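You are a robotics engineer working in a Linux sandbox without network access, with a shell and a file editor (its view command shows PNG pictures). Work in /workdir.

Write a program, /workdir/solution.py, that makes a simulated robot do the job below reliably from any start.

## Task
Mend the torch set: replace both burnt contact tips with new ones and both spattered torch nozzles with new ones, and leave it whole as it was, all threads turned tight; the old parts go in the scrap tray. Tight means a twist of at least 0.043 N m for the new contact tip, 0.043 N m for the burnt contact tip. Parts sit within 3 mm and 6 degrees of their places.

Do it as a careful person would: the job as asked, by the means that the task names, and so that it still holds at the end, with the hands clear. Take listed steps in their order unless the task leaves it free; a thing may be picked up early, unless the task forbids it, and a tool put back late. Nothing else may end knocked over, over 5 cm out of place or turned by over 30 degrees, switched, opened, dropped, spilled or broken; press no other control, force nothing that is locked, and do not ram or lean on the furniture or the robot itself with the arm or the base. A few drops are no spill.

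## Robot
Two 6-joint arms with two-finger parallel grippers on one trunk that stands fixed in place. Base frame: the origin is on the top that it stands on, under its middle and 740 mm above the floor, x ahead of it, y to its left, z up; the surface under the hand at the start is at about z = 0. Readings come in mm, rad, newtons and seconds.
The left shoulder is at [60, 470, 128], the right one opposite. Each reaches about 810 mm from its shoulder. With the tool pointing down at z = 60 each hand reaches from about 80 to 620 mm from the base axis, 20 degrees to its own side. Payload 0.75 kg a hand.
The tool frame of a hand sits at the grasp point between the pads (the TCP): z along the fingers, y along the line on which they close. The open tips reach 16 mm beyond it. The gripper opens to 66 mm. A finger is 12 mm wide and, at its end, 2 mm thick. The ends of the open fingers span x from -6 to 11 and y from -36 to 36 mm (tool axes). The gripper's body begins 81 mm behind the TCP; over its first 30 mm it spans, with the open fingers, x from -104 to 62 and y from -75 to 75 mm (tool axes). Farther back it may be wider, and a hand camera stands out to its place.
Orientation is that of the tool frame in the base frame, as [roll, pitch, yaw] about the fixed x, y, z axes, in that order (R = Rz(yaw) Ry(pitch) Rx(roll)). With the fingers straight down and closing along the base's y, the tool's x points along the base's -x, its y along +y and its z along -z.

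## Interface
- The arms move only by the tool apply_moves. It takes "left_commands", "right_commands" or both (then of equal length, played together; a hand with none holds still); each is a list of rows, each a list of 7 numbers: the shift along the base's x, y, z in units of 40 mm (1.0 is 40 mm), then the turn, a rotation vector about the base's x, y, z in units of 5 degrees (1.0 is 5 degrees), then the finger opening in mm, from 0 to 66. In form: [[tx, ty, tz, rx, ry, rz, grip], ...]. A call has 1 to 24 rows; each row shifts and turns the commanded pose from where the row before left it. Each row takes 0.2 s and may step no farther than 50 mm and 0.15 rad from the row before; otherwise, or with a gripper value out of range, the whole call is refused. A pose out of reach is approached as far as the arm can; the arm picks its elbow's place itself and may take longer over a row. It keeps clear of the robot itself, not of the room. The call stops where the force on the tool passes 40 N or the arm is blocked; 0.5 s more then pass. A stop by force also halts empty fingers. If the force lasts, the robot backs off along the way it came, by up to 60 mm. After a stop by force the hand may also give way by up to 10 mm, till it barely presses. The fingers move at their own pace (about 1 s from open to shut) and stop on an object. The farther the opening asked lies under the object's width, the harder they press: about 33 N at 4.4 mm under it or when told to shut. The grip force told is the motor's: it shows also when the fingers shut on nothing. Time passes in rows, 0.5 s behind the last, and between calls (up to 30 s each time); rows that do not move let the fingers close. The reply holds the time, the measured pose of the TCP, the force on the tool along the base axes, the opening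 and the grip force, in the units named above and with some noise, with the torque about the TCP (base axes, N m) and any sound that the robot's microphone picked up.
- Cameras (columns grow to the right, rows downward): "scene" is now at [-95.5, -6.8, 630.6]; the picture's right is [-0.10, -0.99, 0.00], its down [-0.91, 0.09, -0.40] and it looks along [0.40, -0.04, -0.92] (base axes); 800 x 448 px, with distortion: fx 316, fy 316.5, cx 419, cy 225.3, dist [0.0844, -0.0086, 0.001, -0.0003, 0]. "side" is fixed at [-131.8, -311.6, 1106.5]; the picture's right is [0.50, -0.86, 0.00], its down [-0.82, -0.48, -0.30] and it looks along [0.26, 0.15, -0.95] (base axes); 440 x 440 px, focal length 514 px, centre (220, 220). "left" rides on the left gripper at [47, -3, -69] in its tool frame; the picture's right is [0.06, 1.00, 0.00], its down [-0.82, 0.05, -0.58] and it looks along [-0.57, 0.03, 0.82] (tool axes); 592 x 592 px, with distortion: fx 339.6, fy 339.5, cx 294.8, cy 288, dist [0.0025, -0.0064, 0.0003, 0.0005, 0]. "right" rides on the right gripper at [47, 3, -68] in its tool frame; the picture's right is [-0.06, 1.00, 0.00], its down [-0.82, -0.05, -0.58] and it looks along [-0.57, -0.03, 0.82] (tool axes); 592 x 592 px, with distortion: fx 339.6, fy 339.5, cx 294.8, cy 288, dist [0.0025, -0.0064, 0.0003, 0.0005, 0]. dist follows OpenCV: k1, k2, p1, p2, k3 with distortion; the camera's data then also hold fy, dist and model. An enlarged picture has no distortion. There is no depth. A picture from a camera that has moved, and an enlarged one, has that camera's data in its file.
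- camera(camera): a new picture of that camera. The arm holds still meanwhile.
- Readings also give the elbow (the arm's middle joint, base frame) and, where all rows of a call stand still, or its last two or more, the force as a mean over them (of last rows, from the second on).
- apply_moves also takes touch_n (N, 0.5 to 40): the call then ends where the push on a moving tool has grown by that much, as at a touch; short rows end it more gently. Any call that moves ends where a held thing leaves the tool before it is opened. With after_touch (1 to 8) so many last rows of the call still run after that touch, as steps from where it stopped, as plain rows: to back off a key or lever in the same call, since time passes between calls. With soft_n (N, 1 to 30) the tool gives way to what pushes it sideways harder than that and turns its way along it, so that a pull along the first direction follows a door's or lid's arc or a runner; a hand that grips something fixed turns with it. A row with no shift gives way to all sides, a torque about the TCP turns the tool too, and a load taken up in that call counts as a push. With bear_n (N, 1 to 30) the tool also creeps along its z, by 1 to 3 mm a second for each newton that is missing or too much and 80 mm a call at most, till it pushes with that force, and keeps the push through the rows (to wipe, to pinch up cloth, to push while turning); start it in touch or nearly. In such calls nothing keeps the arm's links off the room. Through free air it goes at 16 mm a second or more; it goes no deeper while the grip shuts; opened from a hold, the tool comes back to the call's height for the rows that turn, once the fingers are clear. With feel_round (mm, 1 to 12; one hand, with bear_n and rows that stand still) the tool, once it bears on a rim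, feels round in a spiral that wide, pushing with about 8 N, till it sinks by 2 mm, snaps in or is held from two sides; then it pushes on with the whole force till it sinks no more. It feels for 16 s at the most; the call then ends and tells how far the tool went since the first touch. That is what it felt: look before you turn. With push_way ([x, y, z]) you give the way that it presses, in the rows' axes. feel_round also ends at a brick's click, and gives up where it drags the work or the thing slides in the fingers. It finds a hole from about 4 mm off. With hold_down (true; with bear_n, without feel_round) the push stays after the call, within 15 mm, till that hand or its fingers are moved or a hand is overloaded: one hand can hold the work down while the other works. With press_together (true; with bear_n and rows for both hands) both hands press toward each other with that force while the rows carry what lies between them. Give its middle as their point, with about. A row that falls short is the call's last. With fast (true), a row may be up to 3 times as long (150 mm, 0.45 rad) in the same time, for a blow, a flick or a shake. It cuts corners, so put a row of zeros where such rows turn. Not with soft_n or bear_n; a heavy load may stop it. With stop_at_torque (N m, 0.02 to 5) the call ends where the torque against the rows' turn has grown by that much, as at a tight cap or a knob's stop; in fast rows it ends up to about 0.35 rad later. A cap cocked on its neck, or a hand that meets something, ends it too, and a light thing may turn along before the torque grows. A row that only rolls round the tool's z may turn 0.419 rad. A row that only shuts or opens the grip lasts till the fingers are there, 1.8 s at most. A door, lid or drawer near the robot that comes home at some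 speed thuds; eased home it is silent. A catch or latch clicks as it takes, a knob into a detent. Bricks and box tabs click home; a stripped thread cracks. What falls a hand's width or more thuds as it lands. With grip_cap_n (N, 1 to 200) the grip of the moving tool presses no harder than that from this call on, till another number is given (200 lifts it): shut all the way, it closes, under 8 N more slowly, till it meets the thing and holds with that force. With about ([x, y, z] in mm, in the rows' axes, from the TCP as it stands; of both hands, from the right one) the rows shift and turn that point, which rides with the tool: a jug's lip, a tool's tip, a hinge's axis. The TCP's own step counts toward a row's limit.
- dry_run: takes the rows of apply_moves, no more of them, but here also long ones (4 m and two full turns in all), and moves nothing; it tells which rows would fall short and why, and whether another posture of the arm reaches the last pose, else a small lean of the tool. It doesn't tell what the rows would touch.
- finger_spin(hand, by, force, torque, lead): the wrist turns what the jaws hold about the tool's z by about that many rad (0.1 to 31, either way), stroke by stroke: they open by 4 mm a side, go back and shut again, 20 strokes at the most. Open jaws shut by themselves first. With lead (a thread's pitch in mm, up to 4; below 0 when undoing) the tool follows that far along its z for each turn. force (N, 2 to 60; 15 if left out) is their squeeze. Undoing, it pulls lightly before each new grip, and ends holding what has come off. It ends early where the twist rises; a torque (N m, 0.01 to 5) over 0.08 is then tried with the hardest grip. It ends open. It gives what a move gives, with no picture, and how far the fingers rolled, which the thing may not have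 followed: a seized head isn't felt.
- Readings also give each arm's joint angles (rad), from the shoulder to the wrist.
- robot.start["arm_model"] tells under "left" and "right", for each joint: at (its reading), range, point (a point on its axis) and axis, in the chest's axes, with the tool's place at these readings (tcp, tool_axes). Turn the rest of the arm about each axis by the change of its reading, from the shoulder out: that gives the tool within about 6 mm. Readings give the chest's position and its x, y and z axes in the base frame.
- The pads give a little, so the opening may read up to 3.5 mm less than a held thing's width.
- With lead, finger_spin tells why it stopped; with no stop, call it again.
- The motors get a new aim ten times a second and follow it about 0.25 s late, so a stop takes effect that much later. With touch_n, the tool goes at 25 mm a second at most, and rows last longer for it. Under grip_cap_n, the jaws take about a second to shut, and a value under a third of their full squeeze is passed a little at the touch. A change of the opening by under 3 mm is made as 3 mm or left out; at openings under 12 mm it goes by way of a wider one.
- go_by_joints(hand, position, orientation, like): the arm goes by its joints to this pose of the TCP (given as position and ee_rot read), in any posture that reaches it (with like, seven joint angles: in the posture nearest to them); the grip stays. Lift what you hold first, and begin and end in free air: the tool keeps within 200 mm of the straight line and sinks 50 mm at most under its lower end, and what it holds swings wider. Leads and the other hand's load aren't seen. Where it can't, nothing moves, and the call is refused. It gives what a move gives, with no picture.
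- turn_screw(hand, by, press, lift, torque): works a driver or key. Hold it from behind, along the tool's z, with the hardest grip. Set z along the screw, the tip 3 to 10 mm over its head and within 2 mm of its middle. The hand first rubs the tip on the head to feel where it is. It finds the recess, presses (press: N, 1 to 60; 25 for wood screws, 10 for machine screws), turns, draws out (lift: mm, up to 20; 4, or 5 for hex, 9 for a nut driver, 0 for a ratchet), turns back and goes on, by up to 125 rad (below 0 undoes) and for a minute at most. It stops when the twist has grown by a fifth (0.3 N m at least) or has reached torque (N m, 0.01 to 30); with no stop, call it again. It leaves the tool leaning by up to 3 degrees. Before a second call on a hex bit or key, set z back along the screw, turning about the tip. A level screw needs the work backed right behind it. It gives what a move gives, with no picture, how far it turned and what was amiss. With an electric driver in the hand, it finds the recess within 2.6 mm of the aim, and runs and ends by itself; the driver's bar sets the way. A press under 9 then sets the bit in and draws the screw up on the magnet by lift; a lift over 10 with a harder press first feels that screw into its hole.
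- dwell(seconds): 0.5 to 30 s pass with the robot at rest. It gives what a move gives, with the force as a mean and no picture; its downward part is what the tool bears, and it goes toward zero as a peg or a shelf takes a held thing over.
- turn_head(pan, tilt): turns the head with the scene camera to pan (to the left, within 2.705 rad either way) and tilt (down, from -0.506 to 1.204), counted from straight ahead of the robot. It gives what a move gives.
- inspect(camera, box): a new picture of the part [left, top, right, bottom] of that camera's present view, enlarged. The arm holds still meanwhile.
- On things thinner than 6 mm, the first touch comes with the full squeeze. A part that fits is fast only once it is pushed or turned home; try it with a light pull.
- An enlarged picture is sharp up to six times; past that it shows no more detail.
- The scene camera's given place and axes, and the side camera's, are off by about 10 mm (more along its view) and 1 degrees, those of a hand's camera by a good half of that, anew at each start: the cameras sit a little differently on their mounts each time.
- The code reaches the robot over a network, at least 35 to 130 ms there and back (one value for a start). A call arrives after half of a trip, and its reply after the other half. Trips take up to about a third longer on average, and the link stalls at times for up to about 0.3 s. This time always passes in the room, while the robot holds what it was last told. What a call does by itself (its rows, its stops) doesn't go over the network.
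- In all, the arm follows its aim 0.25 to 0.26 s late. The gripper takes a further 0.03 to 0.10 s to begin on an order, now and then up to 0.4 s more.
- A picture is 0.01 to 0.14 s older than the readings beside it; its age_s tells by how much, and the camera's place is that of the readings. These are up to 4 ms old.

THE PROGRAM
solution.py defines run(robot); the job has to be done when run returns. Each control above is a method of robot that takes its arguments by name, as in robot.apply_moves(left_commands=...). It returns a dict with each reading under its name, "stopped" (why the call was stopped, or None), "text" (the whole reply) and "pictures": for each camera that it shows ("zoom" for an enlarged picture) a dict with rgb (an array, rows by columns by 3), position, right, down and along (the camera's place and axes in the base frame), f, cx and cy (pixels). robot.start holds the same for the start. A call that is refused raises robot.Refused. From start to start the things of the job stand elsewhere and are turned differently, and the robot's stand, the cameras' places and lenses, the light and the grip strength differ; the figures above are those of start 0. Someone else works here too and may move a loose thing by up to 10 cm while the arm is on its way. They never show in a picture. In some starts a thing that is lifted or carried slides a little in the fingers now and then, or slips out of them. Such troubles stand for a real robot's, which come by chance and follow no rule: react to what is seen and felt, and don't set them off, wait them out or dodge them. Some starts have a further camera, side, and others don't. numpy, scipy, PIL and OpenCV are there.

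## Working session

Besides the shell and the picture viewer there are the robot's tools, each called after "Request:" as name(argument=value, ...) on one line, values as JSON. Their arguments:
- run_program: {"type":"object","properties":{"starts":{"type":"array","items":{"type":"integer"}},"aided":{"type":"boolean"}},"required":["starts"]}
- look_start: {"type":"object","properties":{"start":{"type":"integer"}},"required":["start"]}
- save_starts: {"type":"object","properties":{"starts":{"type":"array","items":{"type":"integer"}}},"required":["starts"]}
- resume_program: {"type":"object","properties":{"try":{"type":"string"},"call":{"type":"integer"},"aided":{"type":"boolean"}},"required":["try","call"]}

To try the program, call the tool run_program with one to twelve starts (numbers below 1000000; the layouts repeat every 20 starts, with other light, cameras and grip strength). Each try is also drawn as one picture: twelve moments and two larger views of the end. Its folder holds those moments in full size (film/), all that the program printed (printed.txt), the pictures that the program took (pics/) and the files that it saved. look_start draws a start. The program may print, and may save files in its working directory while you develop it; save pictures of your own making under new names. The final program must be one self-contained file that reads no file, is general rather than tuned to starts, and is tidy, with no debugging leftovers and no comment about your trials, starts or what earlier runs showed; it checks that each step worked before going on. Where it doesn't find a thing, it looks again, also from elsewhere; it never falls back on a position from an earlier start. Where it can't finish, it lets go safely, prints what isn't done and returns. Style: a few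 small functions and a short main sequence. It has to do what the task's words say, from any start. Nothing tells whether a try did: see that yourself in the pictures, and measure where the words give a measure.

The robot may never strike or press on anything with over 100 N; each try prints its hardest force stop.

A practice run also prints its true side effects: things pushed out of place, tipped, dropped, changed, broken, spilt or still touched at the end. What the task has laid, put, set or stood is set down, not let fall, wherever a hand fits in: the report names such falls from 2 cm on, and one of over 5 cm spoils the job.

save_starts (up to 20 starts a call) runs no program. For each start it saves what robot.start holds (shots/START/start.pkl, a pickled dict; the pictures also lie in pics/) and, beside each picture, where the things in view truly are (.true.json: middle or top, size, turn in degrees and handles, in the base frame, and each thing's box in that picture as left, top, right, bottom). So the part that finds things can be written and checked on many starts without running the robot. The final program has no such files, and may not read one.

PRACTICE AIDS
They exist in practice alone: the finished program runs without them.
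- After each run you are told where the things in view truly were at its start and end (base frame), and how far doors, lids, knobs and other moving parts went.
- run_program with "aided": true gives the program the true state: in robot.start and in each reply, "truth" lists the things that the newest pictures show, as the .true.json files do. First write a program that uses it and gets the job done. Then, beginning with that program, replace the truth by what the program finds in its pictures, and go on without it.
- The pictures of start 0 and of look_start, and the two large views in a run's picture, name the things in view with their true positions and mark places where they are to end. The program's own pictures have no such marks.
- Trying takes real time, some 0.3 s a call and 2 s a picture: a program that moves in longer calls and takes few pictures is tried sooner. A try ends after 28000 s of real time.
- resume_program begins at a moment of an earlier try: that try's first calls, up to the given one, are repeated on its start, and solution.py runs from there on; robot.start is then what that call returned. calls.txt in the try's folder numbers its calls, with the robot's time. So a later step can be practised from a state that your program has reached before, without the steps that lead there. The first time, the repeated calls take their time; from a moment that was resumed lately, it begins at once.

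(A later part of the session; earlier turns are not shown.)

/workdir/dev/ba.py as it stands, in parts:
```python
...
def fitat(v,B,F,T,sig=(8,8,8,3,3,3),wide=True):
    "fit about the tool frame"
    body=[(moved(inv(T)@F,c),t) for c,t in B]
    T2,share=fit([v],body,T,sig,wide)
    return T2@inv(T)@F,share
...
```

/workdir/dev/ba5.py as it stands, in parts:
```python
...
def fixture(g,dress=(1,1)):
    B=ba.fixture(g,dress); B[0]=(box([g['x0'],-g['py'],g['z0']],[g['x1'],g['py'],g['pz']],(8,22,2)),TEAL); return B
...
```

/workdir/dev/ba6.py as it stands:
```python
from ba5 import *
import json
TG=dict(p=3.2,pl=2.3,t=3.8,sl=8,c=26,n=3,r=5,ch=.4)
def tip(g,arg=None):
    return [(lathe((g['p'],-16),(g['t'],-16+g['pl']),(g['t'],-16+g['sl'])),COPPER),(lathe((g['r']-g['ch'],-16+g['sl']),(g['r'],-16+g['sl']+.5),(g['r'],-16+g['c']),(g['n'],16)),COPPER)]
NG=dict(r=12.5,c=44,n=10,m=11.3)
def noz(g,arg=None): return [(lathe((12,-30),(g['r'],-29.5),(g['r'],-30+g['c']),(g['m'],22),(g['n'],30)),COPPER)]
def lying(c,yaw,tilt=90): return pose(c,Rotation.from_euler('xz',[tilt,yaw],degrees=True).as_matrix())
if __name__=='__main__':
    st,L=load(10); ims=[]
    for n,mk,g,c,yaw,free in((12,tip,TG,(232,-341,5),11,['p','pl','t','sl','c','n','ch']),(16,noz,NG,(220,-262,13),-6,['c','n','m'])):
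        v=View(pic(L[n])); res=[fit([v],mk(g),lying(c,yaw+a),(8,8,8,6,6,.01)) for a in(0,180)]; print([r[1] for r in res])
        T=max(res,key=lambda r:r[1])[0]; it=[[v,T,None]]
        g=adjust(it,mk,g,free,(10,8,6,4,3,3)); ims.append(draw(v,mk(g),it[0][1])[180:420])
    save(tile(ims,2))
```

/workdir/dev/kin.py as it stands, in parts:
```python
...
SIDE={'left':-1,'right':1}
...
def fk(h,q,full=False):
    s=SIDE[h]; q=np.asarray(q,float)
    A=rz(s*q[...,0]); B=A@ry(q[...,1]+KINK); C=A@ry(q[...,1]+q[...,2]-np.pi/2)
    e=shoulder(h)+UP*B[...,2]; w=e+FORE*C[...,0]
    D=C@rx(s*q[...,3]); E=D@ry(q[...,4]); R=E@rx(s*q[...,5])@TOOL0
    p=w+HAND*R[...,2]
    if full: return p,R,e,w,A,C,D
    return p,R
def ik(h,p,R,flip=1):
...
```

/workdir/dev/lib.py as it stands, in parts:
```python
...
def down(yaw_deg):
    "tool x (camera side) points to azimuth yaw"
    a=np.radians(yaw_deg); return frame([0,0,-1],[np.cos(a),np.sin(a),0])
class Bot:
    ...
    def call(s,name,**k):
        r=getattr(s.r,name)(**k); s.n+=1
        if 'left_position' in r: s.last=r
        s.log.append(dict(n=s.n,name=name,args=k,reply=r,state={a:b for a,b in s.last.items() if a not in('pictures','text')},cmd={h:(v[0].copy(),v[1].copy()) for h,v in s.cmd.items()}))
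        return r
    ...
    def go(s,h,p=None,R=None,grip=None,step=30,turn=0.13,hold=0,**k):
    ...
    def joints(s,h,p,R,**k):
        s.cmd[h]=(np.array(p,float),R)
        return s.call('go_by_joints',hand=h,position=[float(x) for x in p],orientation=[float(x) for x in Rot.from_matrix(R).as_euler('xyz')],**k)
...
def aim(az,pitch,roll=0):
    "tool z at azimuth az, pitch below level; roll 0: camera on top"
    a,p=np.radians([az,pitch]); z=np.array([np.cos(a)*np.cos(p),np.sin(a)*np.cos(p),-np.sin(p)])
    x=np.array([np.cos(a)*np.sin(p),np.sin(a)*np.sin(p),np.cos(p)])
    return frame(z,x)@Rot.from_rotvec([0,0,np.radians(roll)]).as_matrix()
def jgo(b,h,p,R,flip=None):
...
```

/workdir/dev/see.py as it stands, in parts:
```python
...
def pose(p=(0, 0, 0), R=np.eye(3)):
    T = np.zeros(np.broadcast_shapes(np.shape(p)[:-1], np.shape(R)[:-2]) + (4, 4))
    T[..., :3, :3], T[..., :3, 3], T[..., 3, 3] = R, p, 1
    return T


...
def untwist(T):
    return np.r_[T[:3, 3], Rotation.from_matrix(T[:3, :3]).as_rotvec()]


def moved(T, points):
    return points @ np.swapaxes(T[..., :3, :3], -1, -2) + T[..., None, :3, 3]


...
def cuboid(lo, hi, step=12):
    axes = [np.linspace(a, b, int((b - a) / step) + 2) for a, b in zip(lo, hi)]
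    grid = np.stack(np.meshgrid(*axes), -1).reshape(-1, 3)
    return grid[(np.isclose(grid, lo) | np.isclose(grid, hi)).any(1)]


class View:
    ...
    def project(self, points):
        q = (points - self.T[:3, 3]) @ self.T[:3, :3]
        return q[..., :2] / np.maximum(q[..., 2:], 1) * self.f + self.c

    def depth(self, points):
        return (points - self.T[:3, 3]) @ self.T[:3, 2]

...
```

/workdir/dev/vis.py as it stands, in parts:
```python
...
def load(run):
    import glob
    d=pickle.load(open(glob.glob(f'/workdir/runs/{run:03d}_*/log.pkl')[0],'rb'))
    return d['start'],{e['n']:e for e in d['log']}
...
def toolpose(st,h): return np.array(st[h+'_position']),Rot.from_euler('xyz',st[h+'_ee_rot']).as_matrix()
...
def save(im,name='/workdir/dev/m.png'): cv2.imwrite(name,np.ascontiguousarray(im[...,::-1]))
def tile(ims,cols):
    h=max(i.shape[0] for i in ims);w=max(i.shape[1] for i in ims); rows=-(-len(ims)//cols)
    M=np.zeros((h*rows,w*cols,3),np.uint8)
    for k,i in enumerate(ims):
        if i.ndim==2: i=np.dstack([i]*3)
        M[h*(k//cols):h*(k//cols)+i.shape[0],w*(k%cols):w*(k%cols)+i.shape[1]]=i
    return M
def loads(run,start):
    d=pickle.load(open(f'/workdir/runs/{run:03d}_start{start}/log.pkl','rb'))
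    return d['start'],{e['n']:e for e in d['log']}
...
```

View /workdir/dev/m.png

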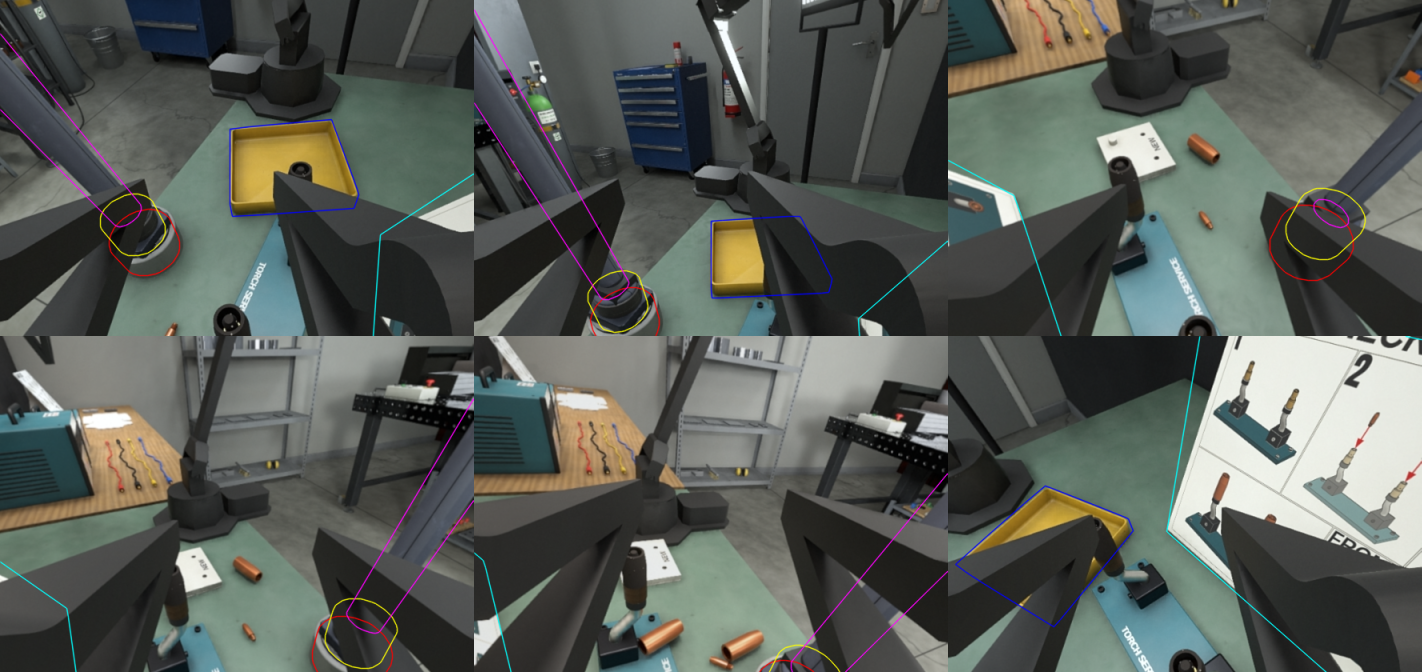

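```bash
cd /workdir/dev; cat > t10.py <<'E'
from ba6 import *
def wire(v,im,cloud,col,sc=1):
    c=cloud[v.depth(cloud)>10]
    if len(c)>2:
        h=cv2.convexHull(np.int32(v.project(c)*sc)); cv2.polylines(im,[h],True,col,1,cv2.LINE_AA)
st,L=load(4); ims=[]
sc=View(st['pictures']['scene']); B=fixture(G); F=pose([147,-60,0])
F2,sh=fitat(sc,B,F,pose(sc.T[:3,3]),(10,10,20,1,1,1)); print(sh,untwist(inv(sc.T)@F@inv(F2)@sc.T))
fix=inv(sc.T)@F@inv(F2)@sc.T
for n in [n for n,e in L.items() if e['name']=='inspect'][:3]:
    e=L[n]; v=View(pic(e)); v.T=v.T@fix; T=pose(*toolpose(e['state'],'right')); im=v.rgb.copy()
    F=[(np.array([[x,s*(33+y),z] for z,xs,ys in((16.3,(-1.5,8.5),(0,1.6)),(-45,(-24,24),(6,26))) for x in xs for y in ys]),DARK) for s in(-1,1)]
    T,sh=fit([v],F,T,(8,8,8,1,1,1))
    im=(255*(im/255.)**.6).astype(np.uint8)
    for c,_ in F: wire(v,im,moved(T,c),(255,0,0))
    for lo,hi,col in(((-24,-59,-81),(24,59,-45),(255,255,0)),((-25,-75,-110),(25,75,-81),(0,255,0)),((38,-12,-82),(62,12,-56),(0,255,255)),((-112,-22,-137),(-62,22,-94),(255,0,255)),((-62,-15,-135),(-25,15,-108),(255,128,0)),((-30,-30,-200),(30,30,-110),(0,0,255))):
        wire(v,im,moved(T,cuboid(lo,hi)),col)
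    ims.append(im[60:,:500])
save(tile(ims,3))
E
python3 t10.py
```

```text
0.952 [ -1.4   -5.5  -16.29  -0.    -0.01  -0.01]
```

View /workdir/dev/m.png

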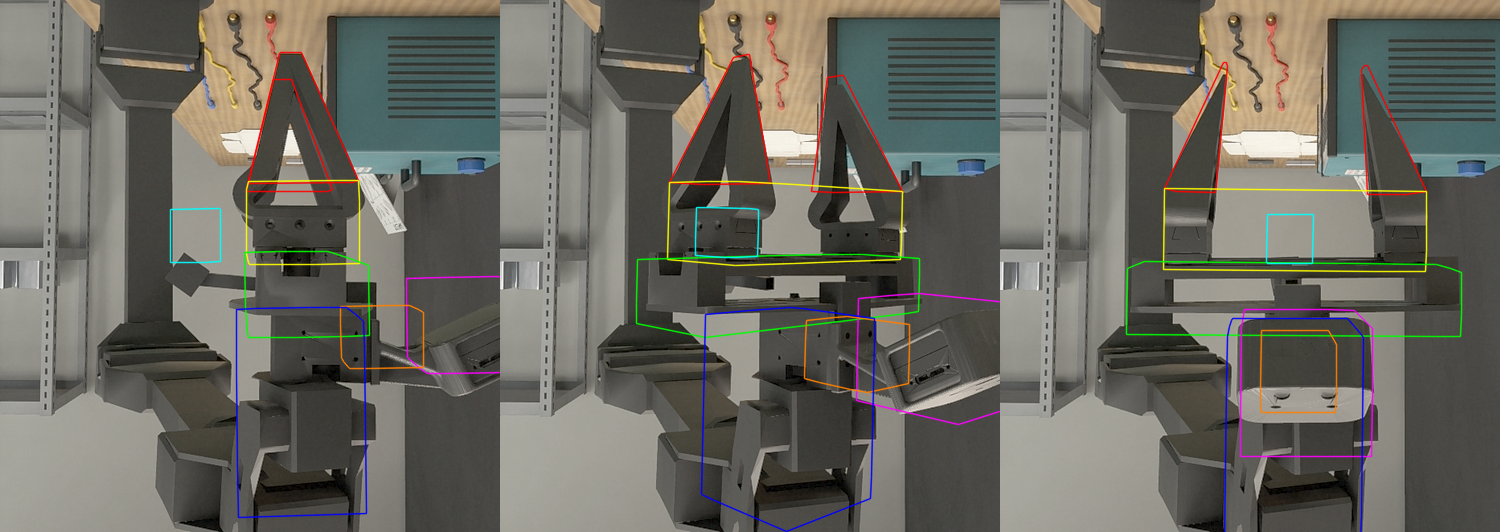

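```bash
cd /workdir; cat > solution.py <<'E'
import sys,io,contextlib; sys.path.insert(0,'/workdir/dev')
from lib import *
def run(robot):
  b=Bot(robot); out=[]
  with contextlib.redirect_stdout(io.StringIO()):
    for h in('right','left'): jgo(b,h,[270,-480*SIDE[h],340],down(180))
    for h,p,R in(('right',[150,-100,230],down(200)),('right',[150,-60,290],aim(115,20)),('right',[120,-300,100],down(120)),('left',[170,0,230],down(200)),('left',[170,-100,270],aim(-80,45))):
        if h=='left' and p[1]==0: jgo(b,'right',[270,-480,340],down(180))
        jgo(b,h,np.array(p)*[1,1,0]+[0,0,300],R); jgo(b,h,p,R); q0=ik(h,np.array(p,float),R,1)
        for a in [*range(8,41,8),*range(32,-41,-8),*range(-32,25,8),22,20,18,20,22,24,26]:
            q=q0+a/1000*np.array([.5,1,-1,1,1,1]); b.go(h,*fk(h,q)); m,M=b.pose(h)
            out.append((h,tuple(p),q,ik(h,m,M,1),joints(b.last,h),b.last[h+'_contact_force'],b.last[h+'_ft_torque'],b.last['time']))
        b.call('dwell',seconds=5); m,M=b.pose(h); out.append((h,tuple(p),q,ik(h,m,M,1),joints(b.last,h),b.last[h+'_contact_force'],b.last[h+'_ft_torque'],b.last['time']))
        jgo(b,h,np.array(p)*[1,1,0]+[0,0,300],R)
  pickle.dump(out,open('out.pkl','wb'))
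E
```

```text
(no output)
```

Request:
run_program(starts=[1,2,12], aided=true)

```text
start 1: the program ran to its end; ended at 179 s after 168 calls; force stops 0; side effects: none; picture: runs/012_start1/film.png
truly, at the start (base frame, mm): new contact tip middle [133.0, -221.0, 5.0], turned 129.0 degrees; new torch nozzle middle [103.0, -16.0, 13.0], turned -114.0 degrees; new contact tip middle [21.0, -317.0, 5.0], turned -45.0 degrees; new torch nozzle middle [274.0, -13.0, 12.0], turned -23.0 degrees; burnt contact tip middle [197.0, 15.0, 149.0], turned -90.0 degrees; burnt contact tip middle [197.0, -135.0, 149.0], turned -90.0 degrees; spattered torch nozzle middle [197.0, 15.0, 135.0], turned -90.0 degrees; spattered torch nozzle middle [197.0, -135.0, 135.0], turned -90.0 degrees; scrap tray top [177.0, 222.0, 4.0], turned -88.0 degrees; tripod work light middle [149.0, 856.0, -40.0], turned 90.0 degrees; scrap tray middle [177.0, 222.0, 15.0], turned -88.0 degrees
truly, at the end (base frame, mm): new contact tip middle [133.0, -221.0, 5.0], turned 129.0 degrees; new torch nozzle middle [103.0, -16.0, 13.0], turned -114.0 degrees; new contact tip middle [21.0, -317.0, 5.0], turned -45.0 degrees; new torch nozzle middle [274.0, -13.0, 12.0], turned -23.0 degrees; burnt contact tip middle [197.0, 15.0, 149.0], turned -90.0 degrees; burnt contact tip middle [197.0, -135.0, 149.0], turned -90.0 degrees; spattered torch nozzle middle [197.0, 15.0, 135.0], turned -90.0 degrees; spattered torch nozzle middle [197.0, -135.0, 135.0], turned -90.0 degrees; scrap tray top [177.0, 222.0, 4.0], turned -88.0 degrees; torch neck leaflet middle [424.0, 66.0, 133.0], turned -85.0 degrees; scrap tray middle [177.0, 222.0, 15.0], turned -88.0 degrees

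start 2: the program ran to its end; ended at 171 s after 168 calls; force stops 0; side effects: none; picture: runs/012_start2/film.png
truly, at the start (base frame, mm): new contact tip middle [53.0, -249.0, 5.0], turned 101.0 degrees; new torch nozzle middle [115.0, -84.0, 13.0], turned -107.0 degrees; new contact tip middle [40.0, -73.0, 5.0], turned -140.0 degrees; new torch nozzle middle [24.0, -185.0, 13.0], turned -173.0 degrees; burnt contact tip middle [197.0, 15.0, 149.0], turned -90.0 degrees; burnt contact tip middle [197.0, -135.0, 149.0], turned -90.0 degrees; spattered torch nozzle middle [197.0, 15.0, 135.0], turned -90.0 degrees; spattered torch nozzle middle [197.0, -135.0, 135.0], turned -90.0 degrees; scrap tray top [104.0, 196.0, 4.0], turned -67.0 degrees; tripod work light middle [149.0, 856.0, -40.0], turned 90.0 degrees
truly, at the end (base frame, mm): new contact tip middle [53.0, -249.0, 5.0], turned 101.0 degrees; new torch nozzle middle [115.0, -84.0, 13.0], turned -107.0 degrees; new contact tip middle [40.0, -73.0, 5.0], turned -140.0 degrees; new torch nozzle middle [24.0, -185.0, 13.0], turned -173.0 degrees; spattered torch nozzle middle [197.0, 15.0, 135.0], turned -90.0 degrees; spattered torch nozzle middle [197.0, -135.0, 135.0], turned -90.0 degrees; scrap tray top [104.0, 196.0, 4.0], turned -67.0 degrees; torch neck leaflet middle [467.0, 10.0, 133.0], turned -81.0 degrees; scrap tray middle [104.0, 196.0, 15.0], turned -67.0 degrees

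start 12: the program ran to its end; ended at 182 s after 168 calls; force stops 0; side effects: none; picture: runs/012_start12/film.png
truly, at the start (base frame, mm): new contact tip middle [100.0, -97.0, 5.0], turned -87.0 degrees; new torch nozzle middle [39.0, -224.0, 13.0], turned 15.0 degrees; new contact tip middle [247.0, -170.0, 5.0], turned -21.0 degrees; new torch nozzle middle [190.0, -192.0, 20.0], turned 124.0 degrees; burnt contact tip middle [197.0, 65.0, 149.0], turned -90.0 degrees; burnt contact tip middle [197.0, -85.0, 149.0], turned -90.0 degrees; spattered torch nozzle middle [197.0, 65.0, 135.0], turned -90.0 degrees; spattered torch nozzle middle [197.0, -85.0, 135.0], turned -90.0 degrees; scrap tray top [134.0, 229.0, 4.0], turned -64.0 degrees; torch neck leaflet middle [423.0, -50.0, 133.0], turned -84.0 degrees; scrap tray middle [134.0, 229.0, 15.0], turned -64.0 degrees
truly, at the end (base frame, mm): new contact tip middle [100.0, -97.0, 5.0], turned -87.0 degrees; new torch nozzle middle [39.0, -224.0, 13.0], turned 15.0 degrees; new contact tip middle [247.0, -170.0, 5.0], turned -21.0 degrees; new torch nozzle middle [190.0, -192.0, 20.0], turned 124.0 degrees; spattered torch nozzle middle [197.0, 65.0, 135.0], turned -90.0 degrees; spattered torch nozzle middle [197.0, -85.0, 135.0], turned -90.0 degrees; scrap tray top [134.0, 229.0, 4.0], turned -64.0 degrees; torch neck leaflet middle [423.0, -50.0, 133.0], turned -84.0 degrees; scrap tray middle [134.0, 229.0, 15.0], turned -64.0 degrees
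```

```bash
cd /workdir/dev; cat > plot.py <<'E'
import numpy as np,cv2
COL=[(220,0,0),(0,150,0),(0,0,220),(200,120,0),(150,0,150),(0,150,150),(90,90,90),(255,100,180)]
def plot(curves,title='',size=(240,170),ylim=None,dots=True):
    im=np.full((size[1],size[0],3),255,np.uint8); X=np.concatenate([c[0] for c in curves]); Y=np.concatenate([c[1] for c in curves])
    x0,x1=X.min(),X.max()+1e-9; y0,y1=ylim or (Y.min(),Y.max()+1e-9)
    f=lambda x,y:np.int32(np.c_[30+(x-x0)/(x1-x0)*(size[0]-36),size[1]-14-(y-y0)/(y1-y0)*(size[1]-30)])
    cv2.polylines(im,[f(np.array([x0,x1]),np.zeros(2))],False,(200,200,200))
    for k,(x,y) in enumerate(curves):
        P=f(np.array(x),np.array(y)); cv2.polylines(im,[P],False,COL[k%8],1,cv2.LINE_AA)
        if dots:
            for p in P: cv2.circle(im,tuple(map(int,p)),1,COL[k%8],-1)
    for t,o in((title,(40,11)),(f'{y1:.3g}',(0,20)),(f'{y0:.3g}',(0,size[1]-14)),(f'{x0:.3g}',(28,size[1]-2)),(f'{x1:.3g}',(size[0]-32,size[1]-2))): cv2.putText(im,t,o,0,.36,(0,0,0),1,cv2.LINE_AA)
    return im
E
python3 - <<'E'
from vis import *
from plot import *
D=[pickle.load(open(f'/workdir/runs/012_start{s}/out.pkl','rb')) for s in(1,2,12)]
keys=list(dict.fromkeys((o[0],o[1]) for o in D[0])); ims=[]
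for k in keys:
    for j in range(6):
        C=[]
        for d in D:
            r=[o for o in d if (o[0],o[1])==k]; q=np.array([o[2][j] for o in r]); m=np.array([o[3][j] for o in r]); C.append(((q-q[0])*1e3,(m-q)*1e3))
        ims.append(plot(C,f'{k[0][0]}{k[1]} q{j+1}'))
save(tile(ims,6)); print(np.diff([o[-1] for o in D[0][:8]]))
E
```

```text
[0.8 0.9 0.8 0.9 0.9 0.8 0.8]
```

View /workdir/dev/m.png

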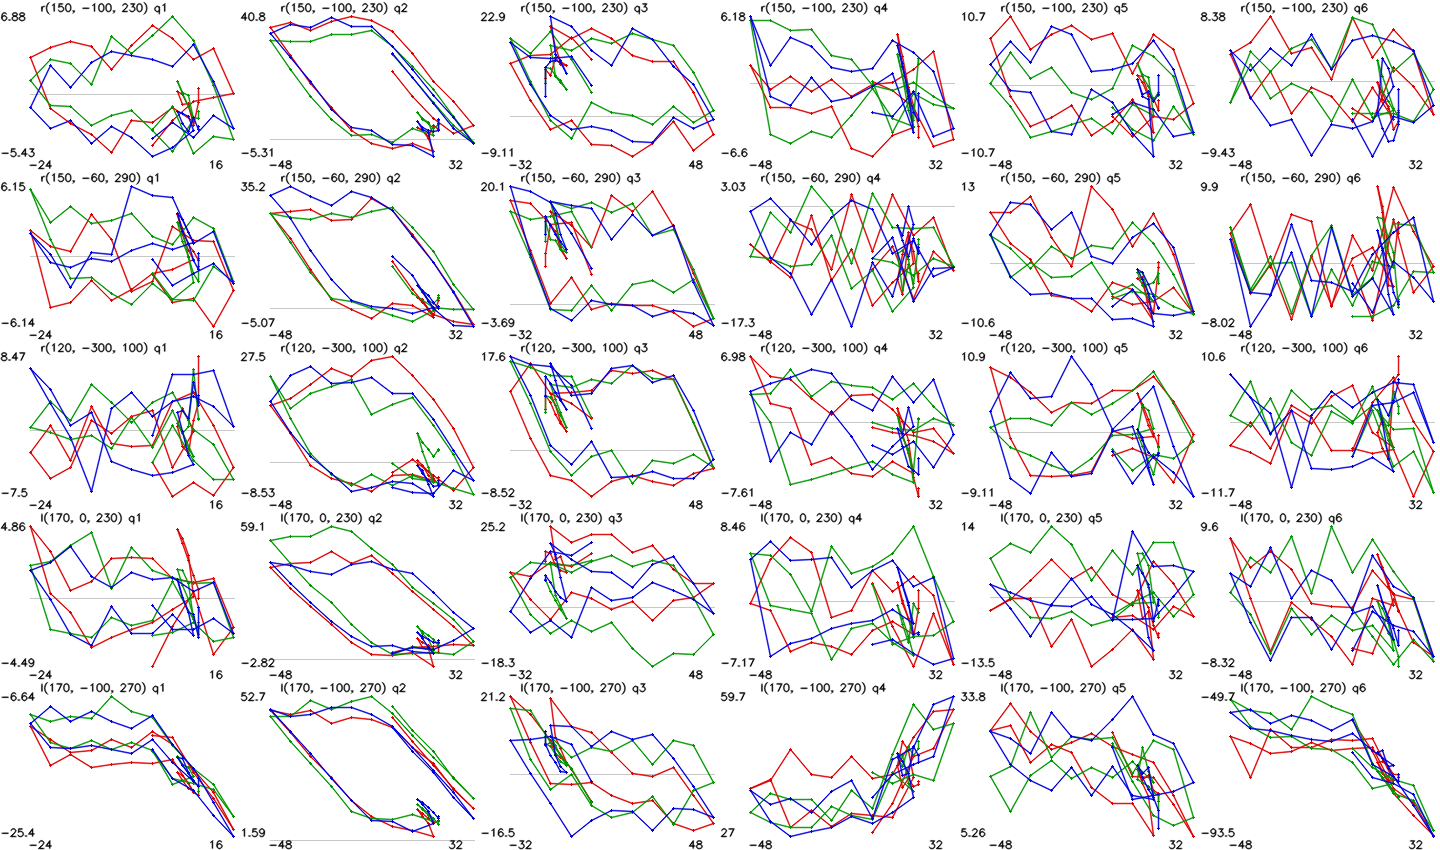

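```bash
cd /workdir/dev; python3 - <<'E'
from vis import *
from plot import *
from kin import *
from see import *
D=[pickle.load(open(f'/workdir/runs/012_start{s}/out.pkl','rb')) for s in(1,2,12)]
keys=list(dict.fromkeys((o[0],o[1]) for o in D[0]))
r=[o for o in D[0] if (o[0],o[1])==keys[0]]
for o in r[4:]:
    p,R=fk('right',o[2]); m,M=fk('right',o[3])
    print(((o[2]-r[0][2])*1e3)[1].round(),'ik',((o[3]-o[2])*1e3).round(0),'jr',((o[4]-o[2])*1e3).round(0),'dp',(m-p).round(1),'F',o[5],o[6])
# noise of still readings
st,L=loads(11,1); X=np.array([np.r_[e['reply']['left_position'],np.array(e['reply']['left_ee_rot'])%6.2832*1e3,np.array(e['reply']['left_joint angles'])*1e3] for n,e in L.items() if 5<n<35 and 'left_position' in e['reply']]); print(X.std(0),X[0],X[-1])
E
```

```text
32.0 ik [ 0.  5. 12. -5. -3. -4.] jr [ 1.  3. 12. -5. -1. -5.] dp [ 0.7 -1.5 -5.3] F [-0.2, -4.5, -2.1] [0.11, -0.03, -0.01]
24.0 ik [ 4. 13.  4.  3.  6.  4.] jr [ 5. 13.  4.  3.  7.  4.] dp [-2.2 -0.1 -5.9] F [0.1, -0.4, 0.2] [-0.05, 0.01, 0.04]
16.0 ik [ 3. 19. -3.  1.  8.  7.] jr [ 3. 19. -4.  2. 10.  7.] dp [-1.2  1.2 -6.5] F [-0.2, 1.6, 0.6] [-0.08, 0.06, 0.0]
8.0 ik [ 5. 29. -1.  0.  2.  3.] jr [ 4. 27.  0.  1.  2.  3.] dp [ -1.3   2.9 -10.6] F [0.7, 4.4, 1.2] [-0.07, 0.02, -0.01]
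0.0 ik [ 6. 36. -7. -0.  8.  8.] jr [ 6. 35. -8.  1.  8.  7.] dp [ -1.5   3.5 -11.7] F [1.5, 4.6, 1.3] [-0.08, 0.03, -0.03]
-8.0 ik [ 4. 39. -7. -1.  7.  0.] jr [ 5. 40. -7.  0.  9. -0.] dp [ -0.5   3.9 -13. ] F [1.5, 4.4, 1.1] [-0.07, 0.02, 0.03]
-16.0 ik [ 2. 41. -9.  0.  9.  4.] jr [ 2. 39. -7.  1.  8.  2.] dp [  0.1   4.  -12.9] F [1.3, 3.4, 2.0] [-0.1, 0.05, 0.03]
-24.0 ik [ 4. 39. -6. -1.  8.  4.] jr [ 4. 38. -6.  0.  8.  3.] dp [ -0.6   3.7 -12.9] F [0.9, 4.3, 1.0] [-0.12, 0.03, -0.01]
-32.0 ik [ 5. 36. -1.  1.  6.  8.] jr [ 5. 36. -2.  1.  5.  8.] dp [ -1.2   3.  -13.3] F [0.8, 5.1, 2.7] [-0.13, 0.02, 0.0]
-40.0 ik [ 4. 39. -8. -0. 11.  5.] jr [ 3. 39. -8.  1. 12.  4.] dp [ -0.6   3.5 -12.3] F [1.3, 4.1, 1.1] [-0.09, 0.03, -0.02]
-48.0 ik [ 3. 37. -4.  2.  7.  3.] jr [ 4. 38. -4.  2.  7.  3.] dp [ -0.7   3.4 -12.8] F [2.0, 3.6, 1.0] [-0.1, 0.01, -0.03]
-40.0 ik [-1. 28.  5. -2. -2. -2.] jr [-2. 26.  6. -1. -1. -3.] dp [  1.4   1.7 -12.1] F [0.9, -0.6, -0.8] [0.11, -0.03, -0.01]
-32.0 ik [-3. 19. 13. -2. -6.  1.] jr [-2. 18. 12. -2. -5. -1.] dp [  1.5   0.2 -10.8] F [-0.2, -1.0, -2.0] [0.06, -0.06, -0.01]
-24.0 ik [-4. 11. 13. -3. -5. -4.] jr [-5. 10. 11. -1. -4. -5.] dp [ 1.7 -0.9 -7.8] F [-0.3, -3.7, -3.0] [0.09, -0.02, 0.01]
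-16.0 ik [-5.  3. 14. -2. -3. -1.] jr [-3.  2. 12. -2. -2. -1.] dp [ 1.9 -2.3 -5.4] F [-1.6, -4.4, -1.7] [0.1, -0.03, 0.03]
-8.0 ik [-2. -1. 18. -6. -8. -2.] jr [-2. -2. 17. -3. -6. -2.] dp [ 1.5 -2.5 -4.8] F [-0.4, -2.3, -2.7] [0.1, -0.04, 0.0]
0.0 ik [-2. -3. 20. -7. -5. -5.] jr [-3. -3. 20. -5. -4. -7.] dp [ 1.5 -3.6 -4.9] F [-0.5, -2.7, -1.2] [0.07, -0.02, -0.02]
8.0 ik [-1. -1. 18. -5. -2. -1.] jr [-1. -2. 17. -4. -2. -1.] dp [ 0.6 -3.4 -4.8] F [-0.7, -3.6, -2.7] [0.11, -0.02, 0.01]
16.0 ik [-2. -4. 20. -4. -7. -5.] jr [-2. -3. 20. -3. -6. -5.] dp [ 1.  -3.2 -4.7] F [-0.3, -4.2, -2.1] [0.1, -0.06, -0.02]
14.0 ik [-1.  1. 16. -1. -1. -3.] jr [-1.  0. 16.  1. -1. -3.] dp [-0.1 -2.8 -4.8] F [0.5, -3.4, -2.4] [0.09, -0.02, 0.0]
12.0 ik [-0.  3. 13.  1.  1. -1.] jr [-0.  2. 13.  3.  1. -1.] dp [-0.8 -2.3 -4.8] F [-0.8, -1.9, -0.3] [-0.03, 0.02, -0.03]
10.0 ik [ 0.  4. 11.  5.  2. -0.] jr [ 1.  4. 11.  5.  3.  1.] dp [-1.5 -1.9 -5. ] F [-0.6, -2.8, -1.5] [0.06, 0.03, -0.01]
12.0 ik [-1.  3. 12.  3.  1. -2.] jr [-0.  2. 13.  3.  1. -3.] dp [-0.6 -2.  -4.6] F [-1.0, -4.3, -1.2] [-0.02, -0.01, 0.06]
14.0 ik [-1.  1. 13. -0. -2. -3.] jr [-1.  2. 13.  1. -1. -3.] dp [-0.1 -2.2 -4.3] F [-0.7, -2.9, -1.2] [-0.04, 0.02, -0.01]
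16.0 ik [-3.  5.  9. -2. -2. -6.] jr [-2.  5.  8. -1.  1. -7.] dp [ 1.2 -1.2 -4.6] F [-0.9, -3.3, -1.9] [0.11, 0.0, -0.05]
18.0 ik [-1.  3. 11. -4. -4. -5.] jr [-1.  3.  8. -3. -1. -5.] dp [ 0.8 -1.2 -4.4] F [-0.9, -1.2, -0.1] [-0.02, 0.02, 0.02]
18.0 ik [ 0.  5.  9. -5. -2. -4.] jr [ 1.  5.  8. -3. -1. -5.] dp [ 0.6 -0.9 -4.6] F [0.6, -1.1, -0.6] [0.0, 0.02, 0.03]
[0.77 0.11 0.09 0.   0.   0.29 0.99 2.21 0.   1.54 0.43 1.   0.  ] [ 274.1  480.1  336.  3145.2 6265.2 3142.   -49.  -400.     0.  1602.     2.  1958.   -49. ] [ 272.   480.4  336.  3145.2 6265.2 3143.2  -51.  -407.     0.  1606.     3.  1960.   -49. ]
```

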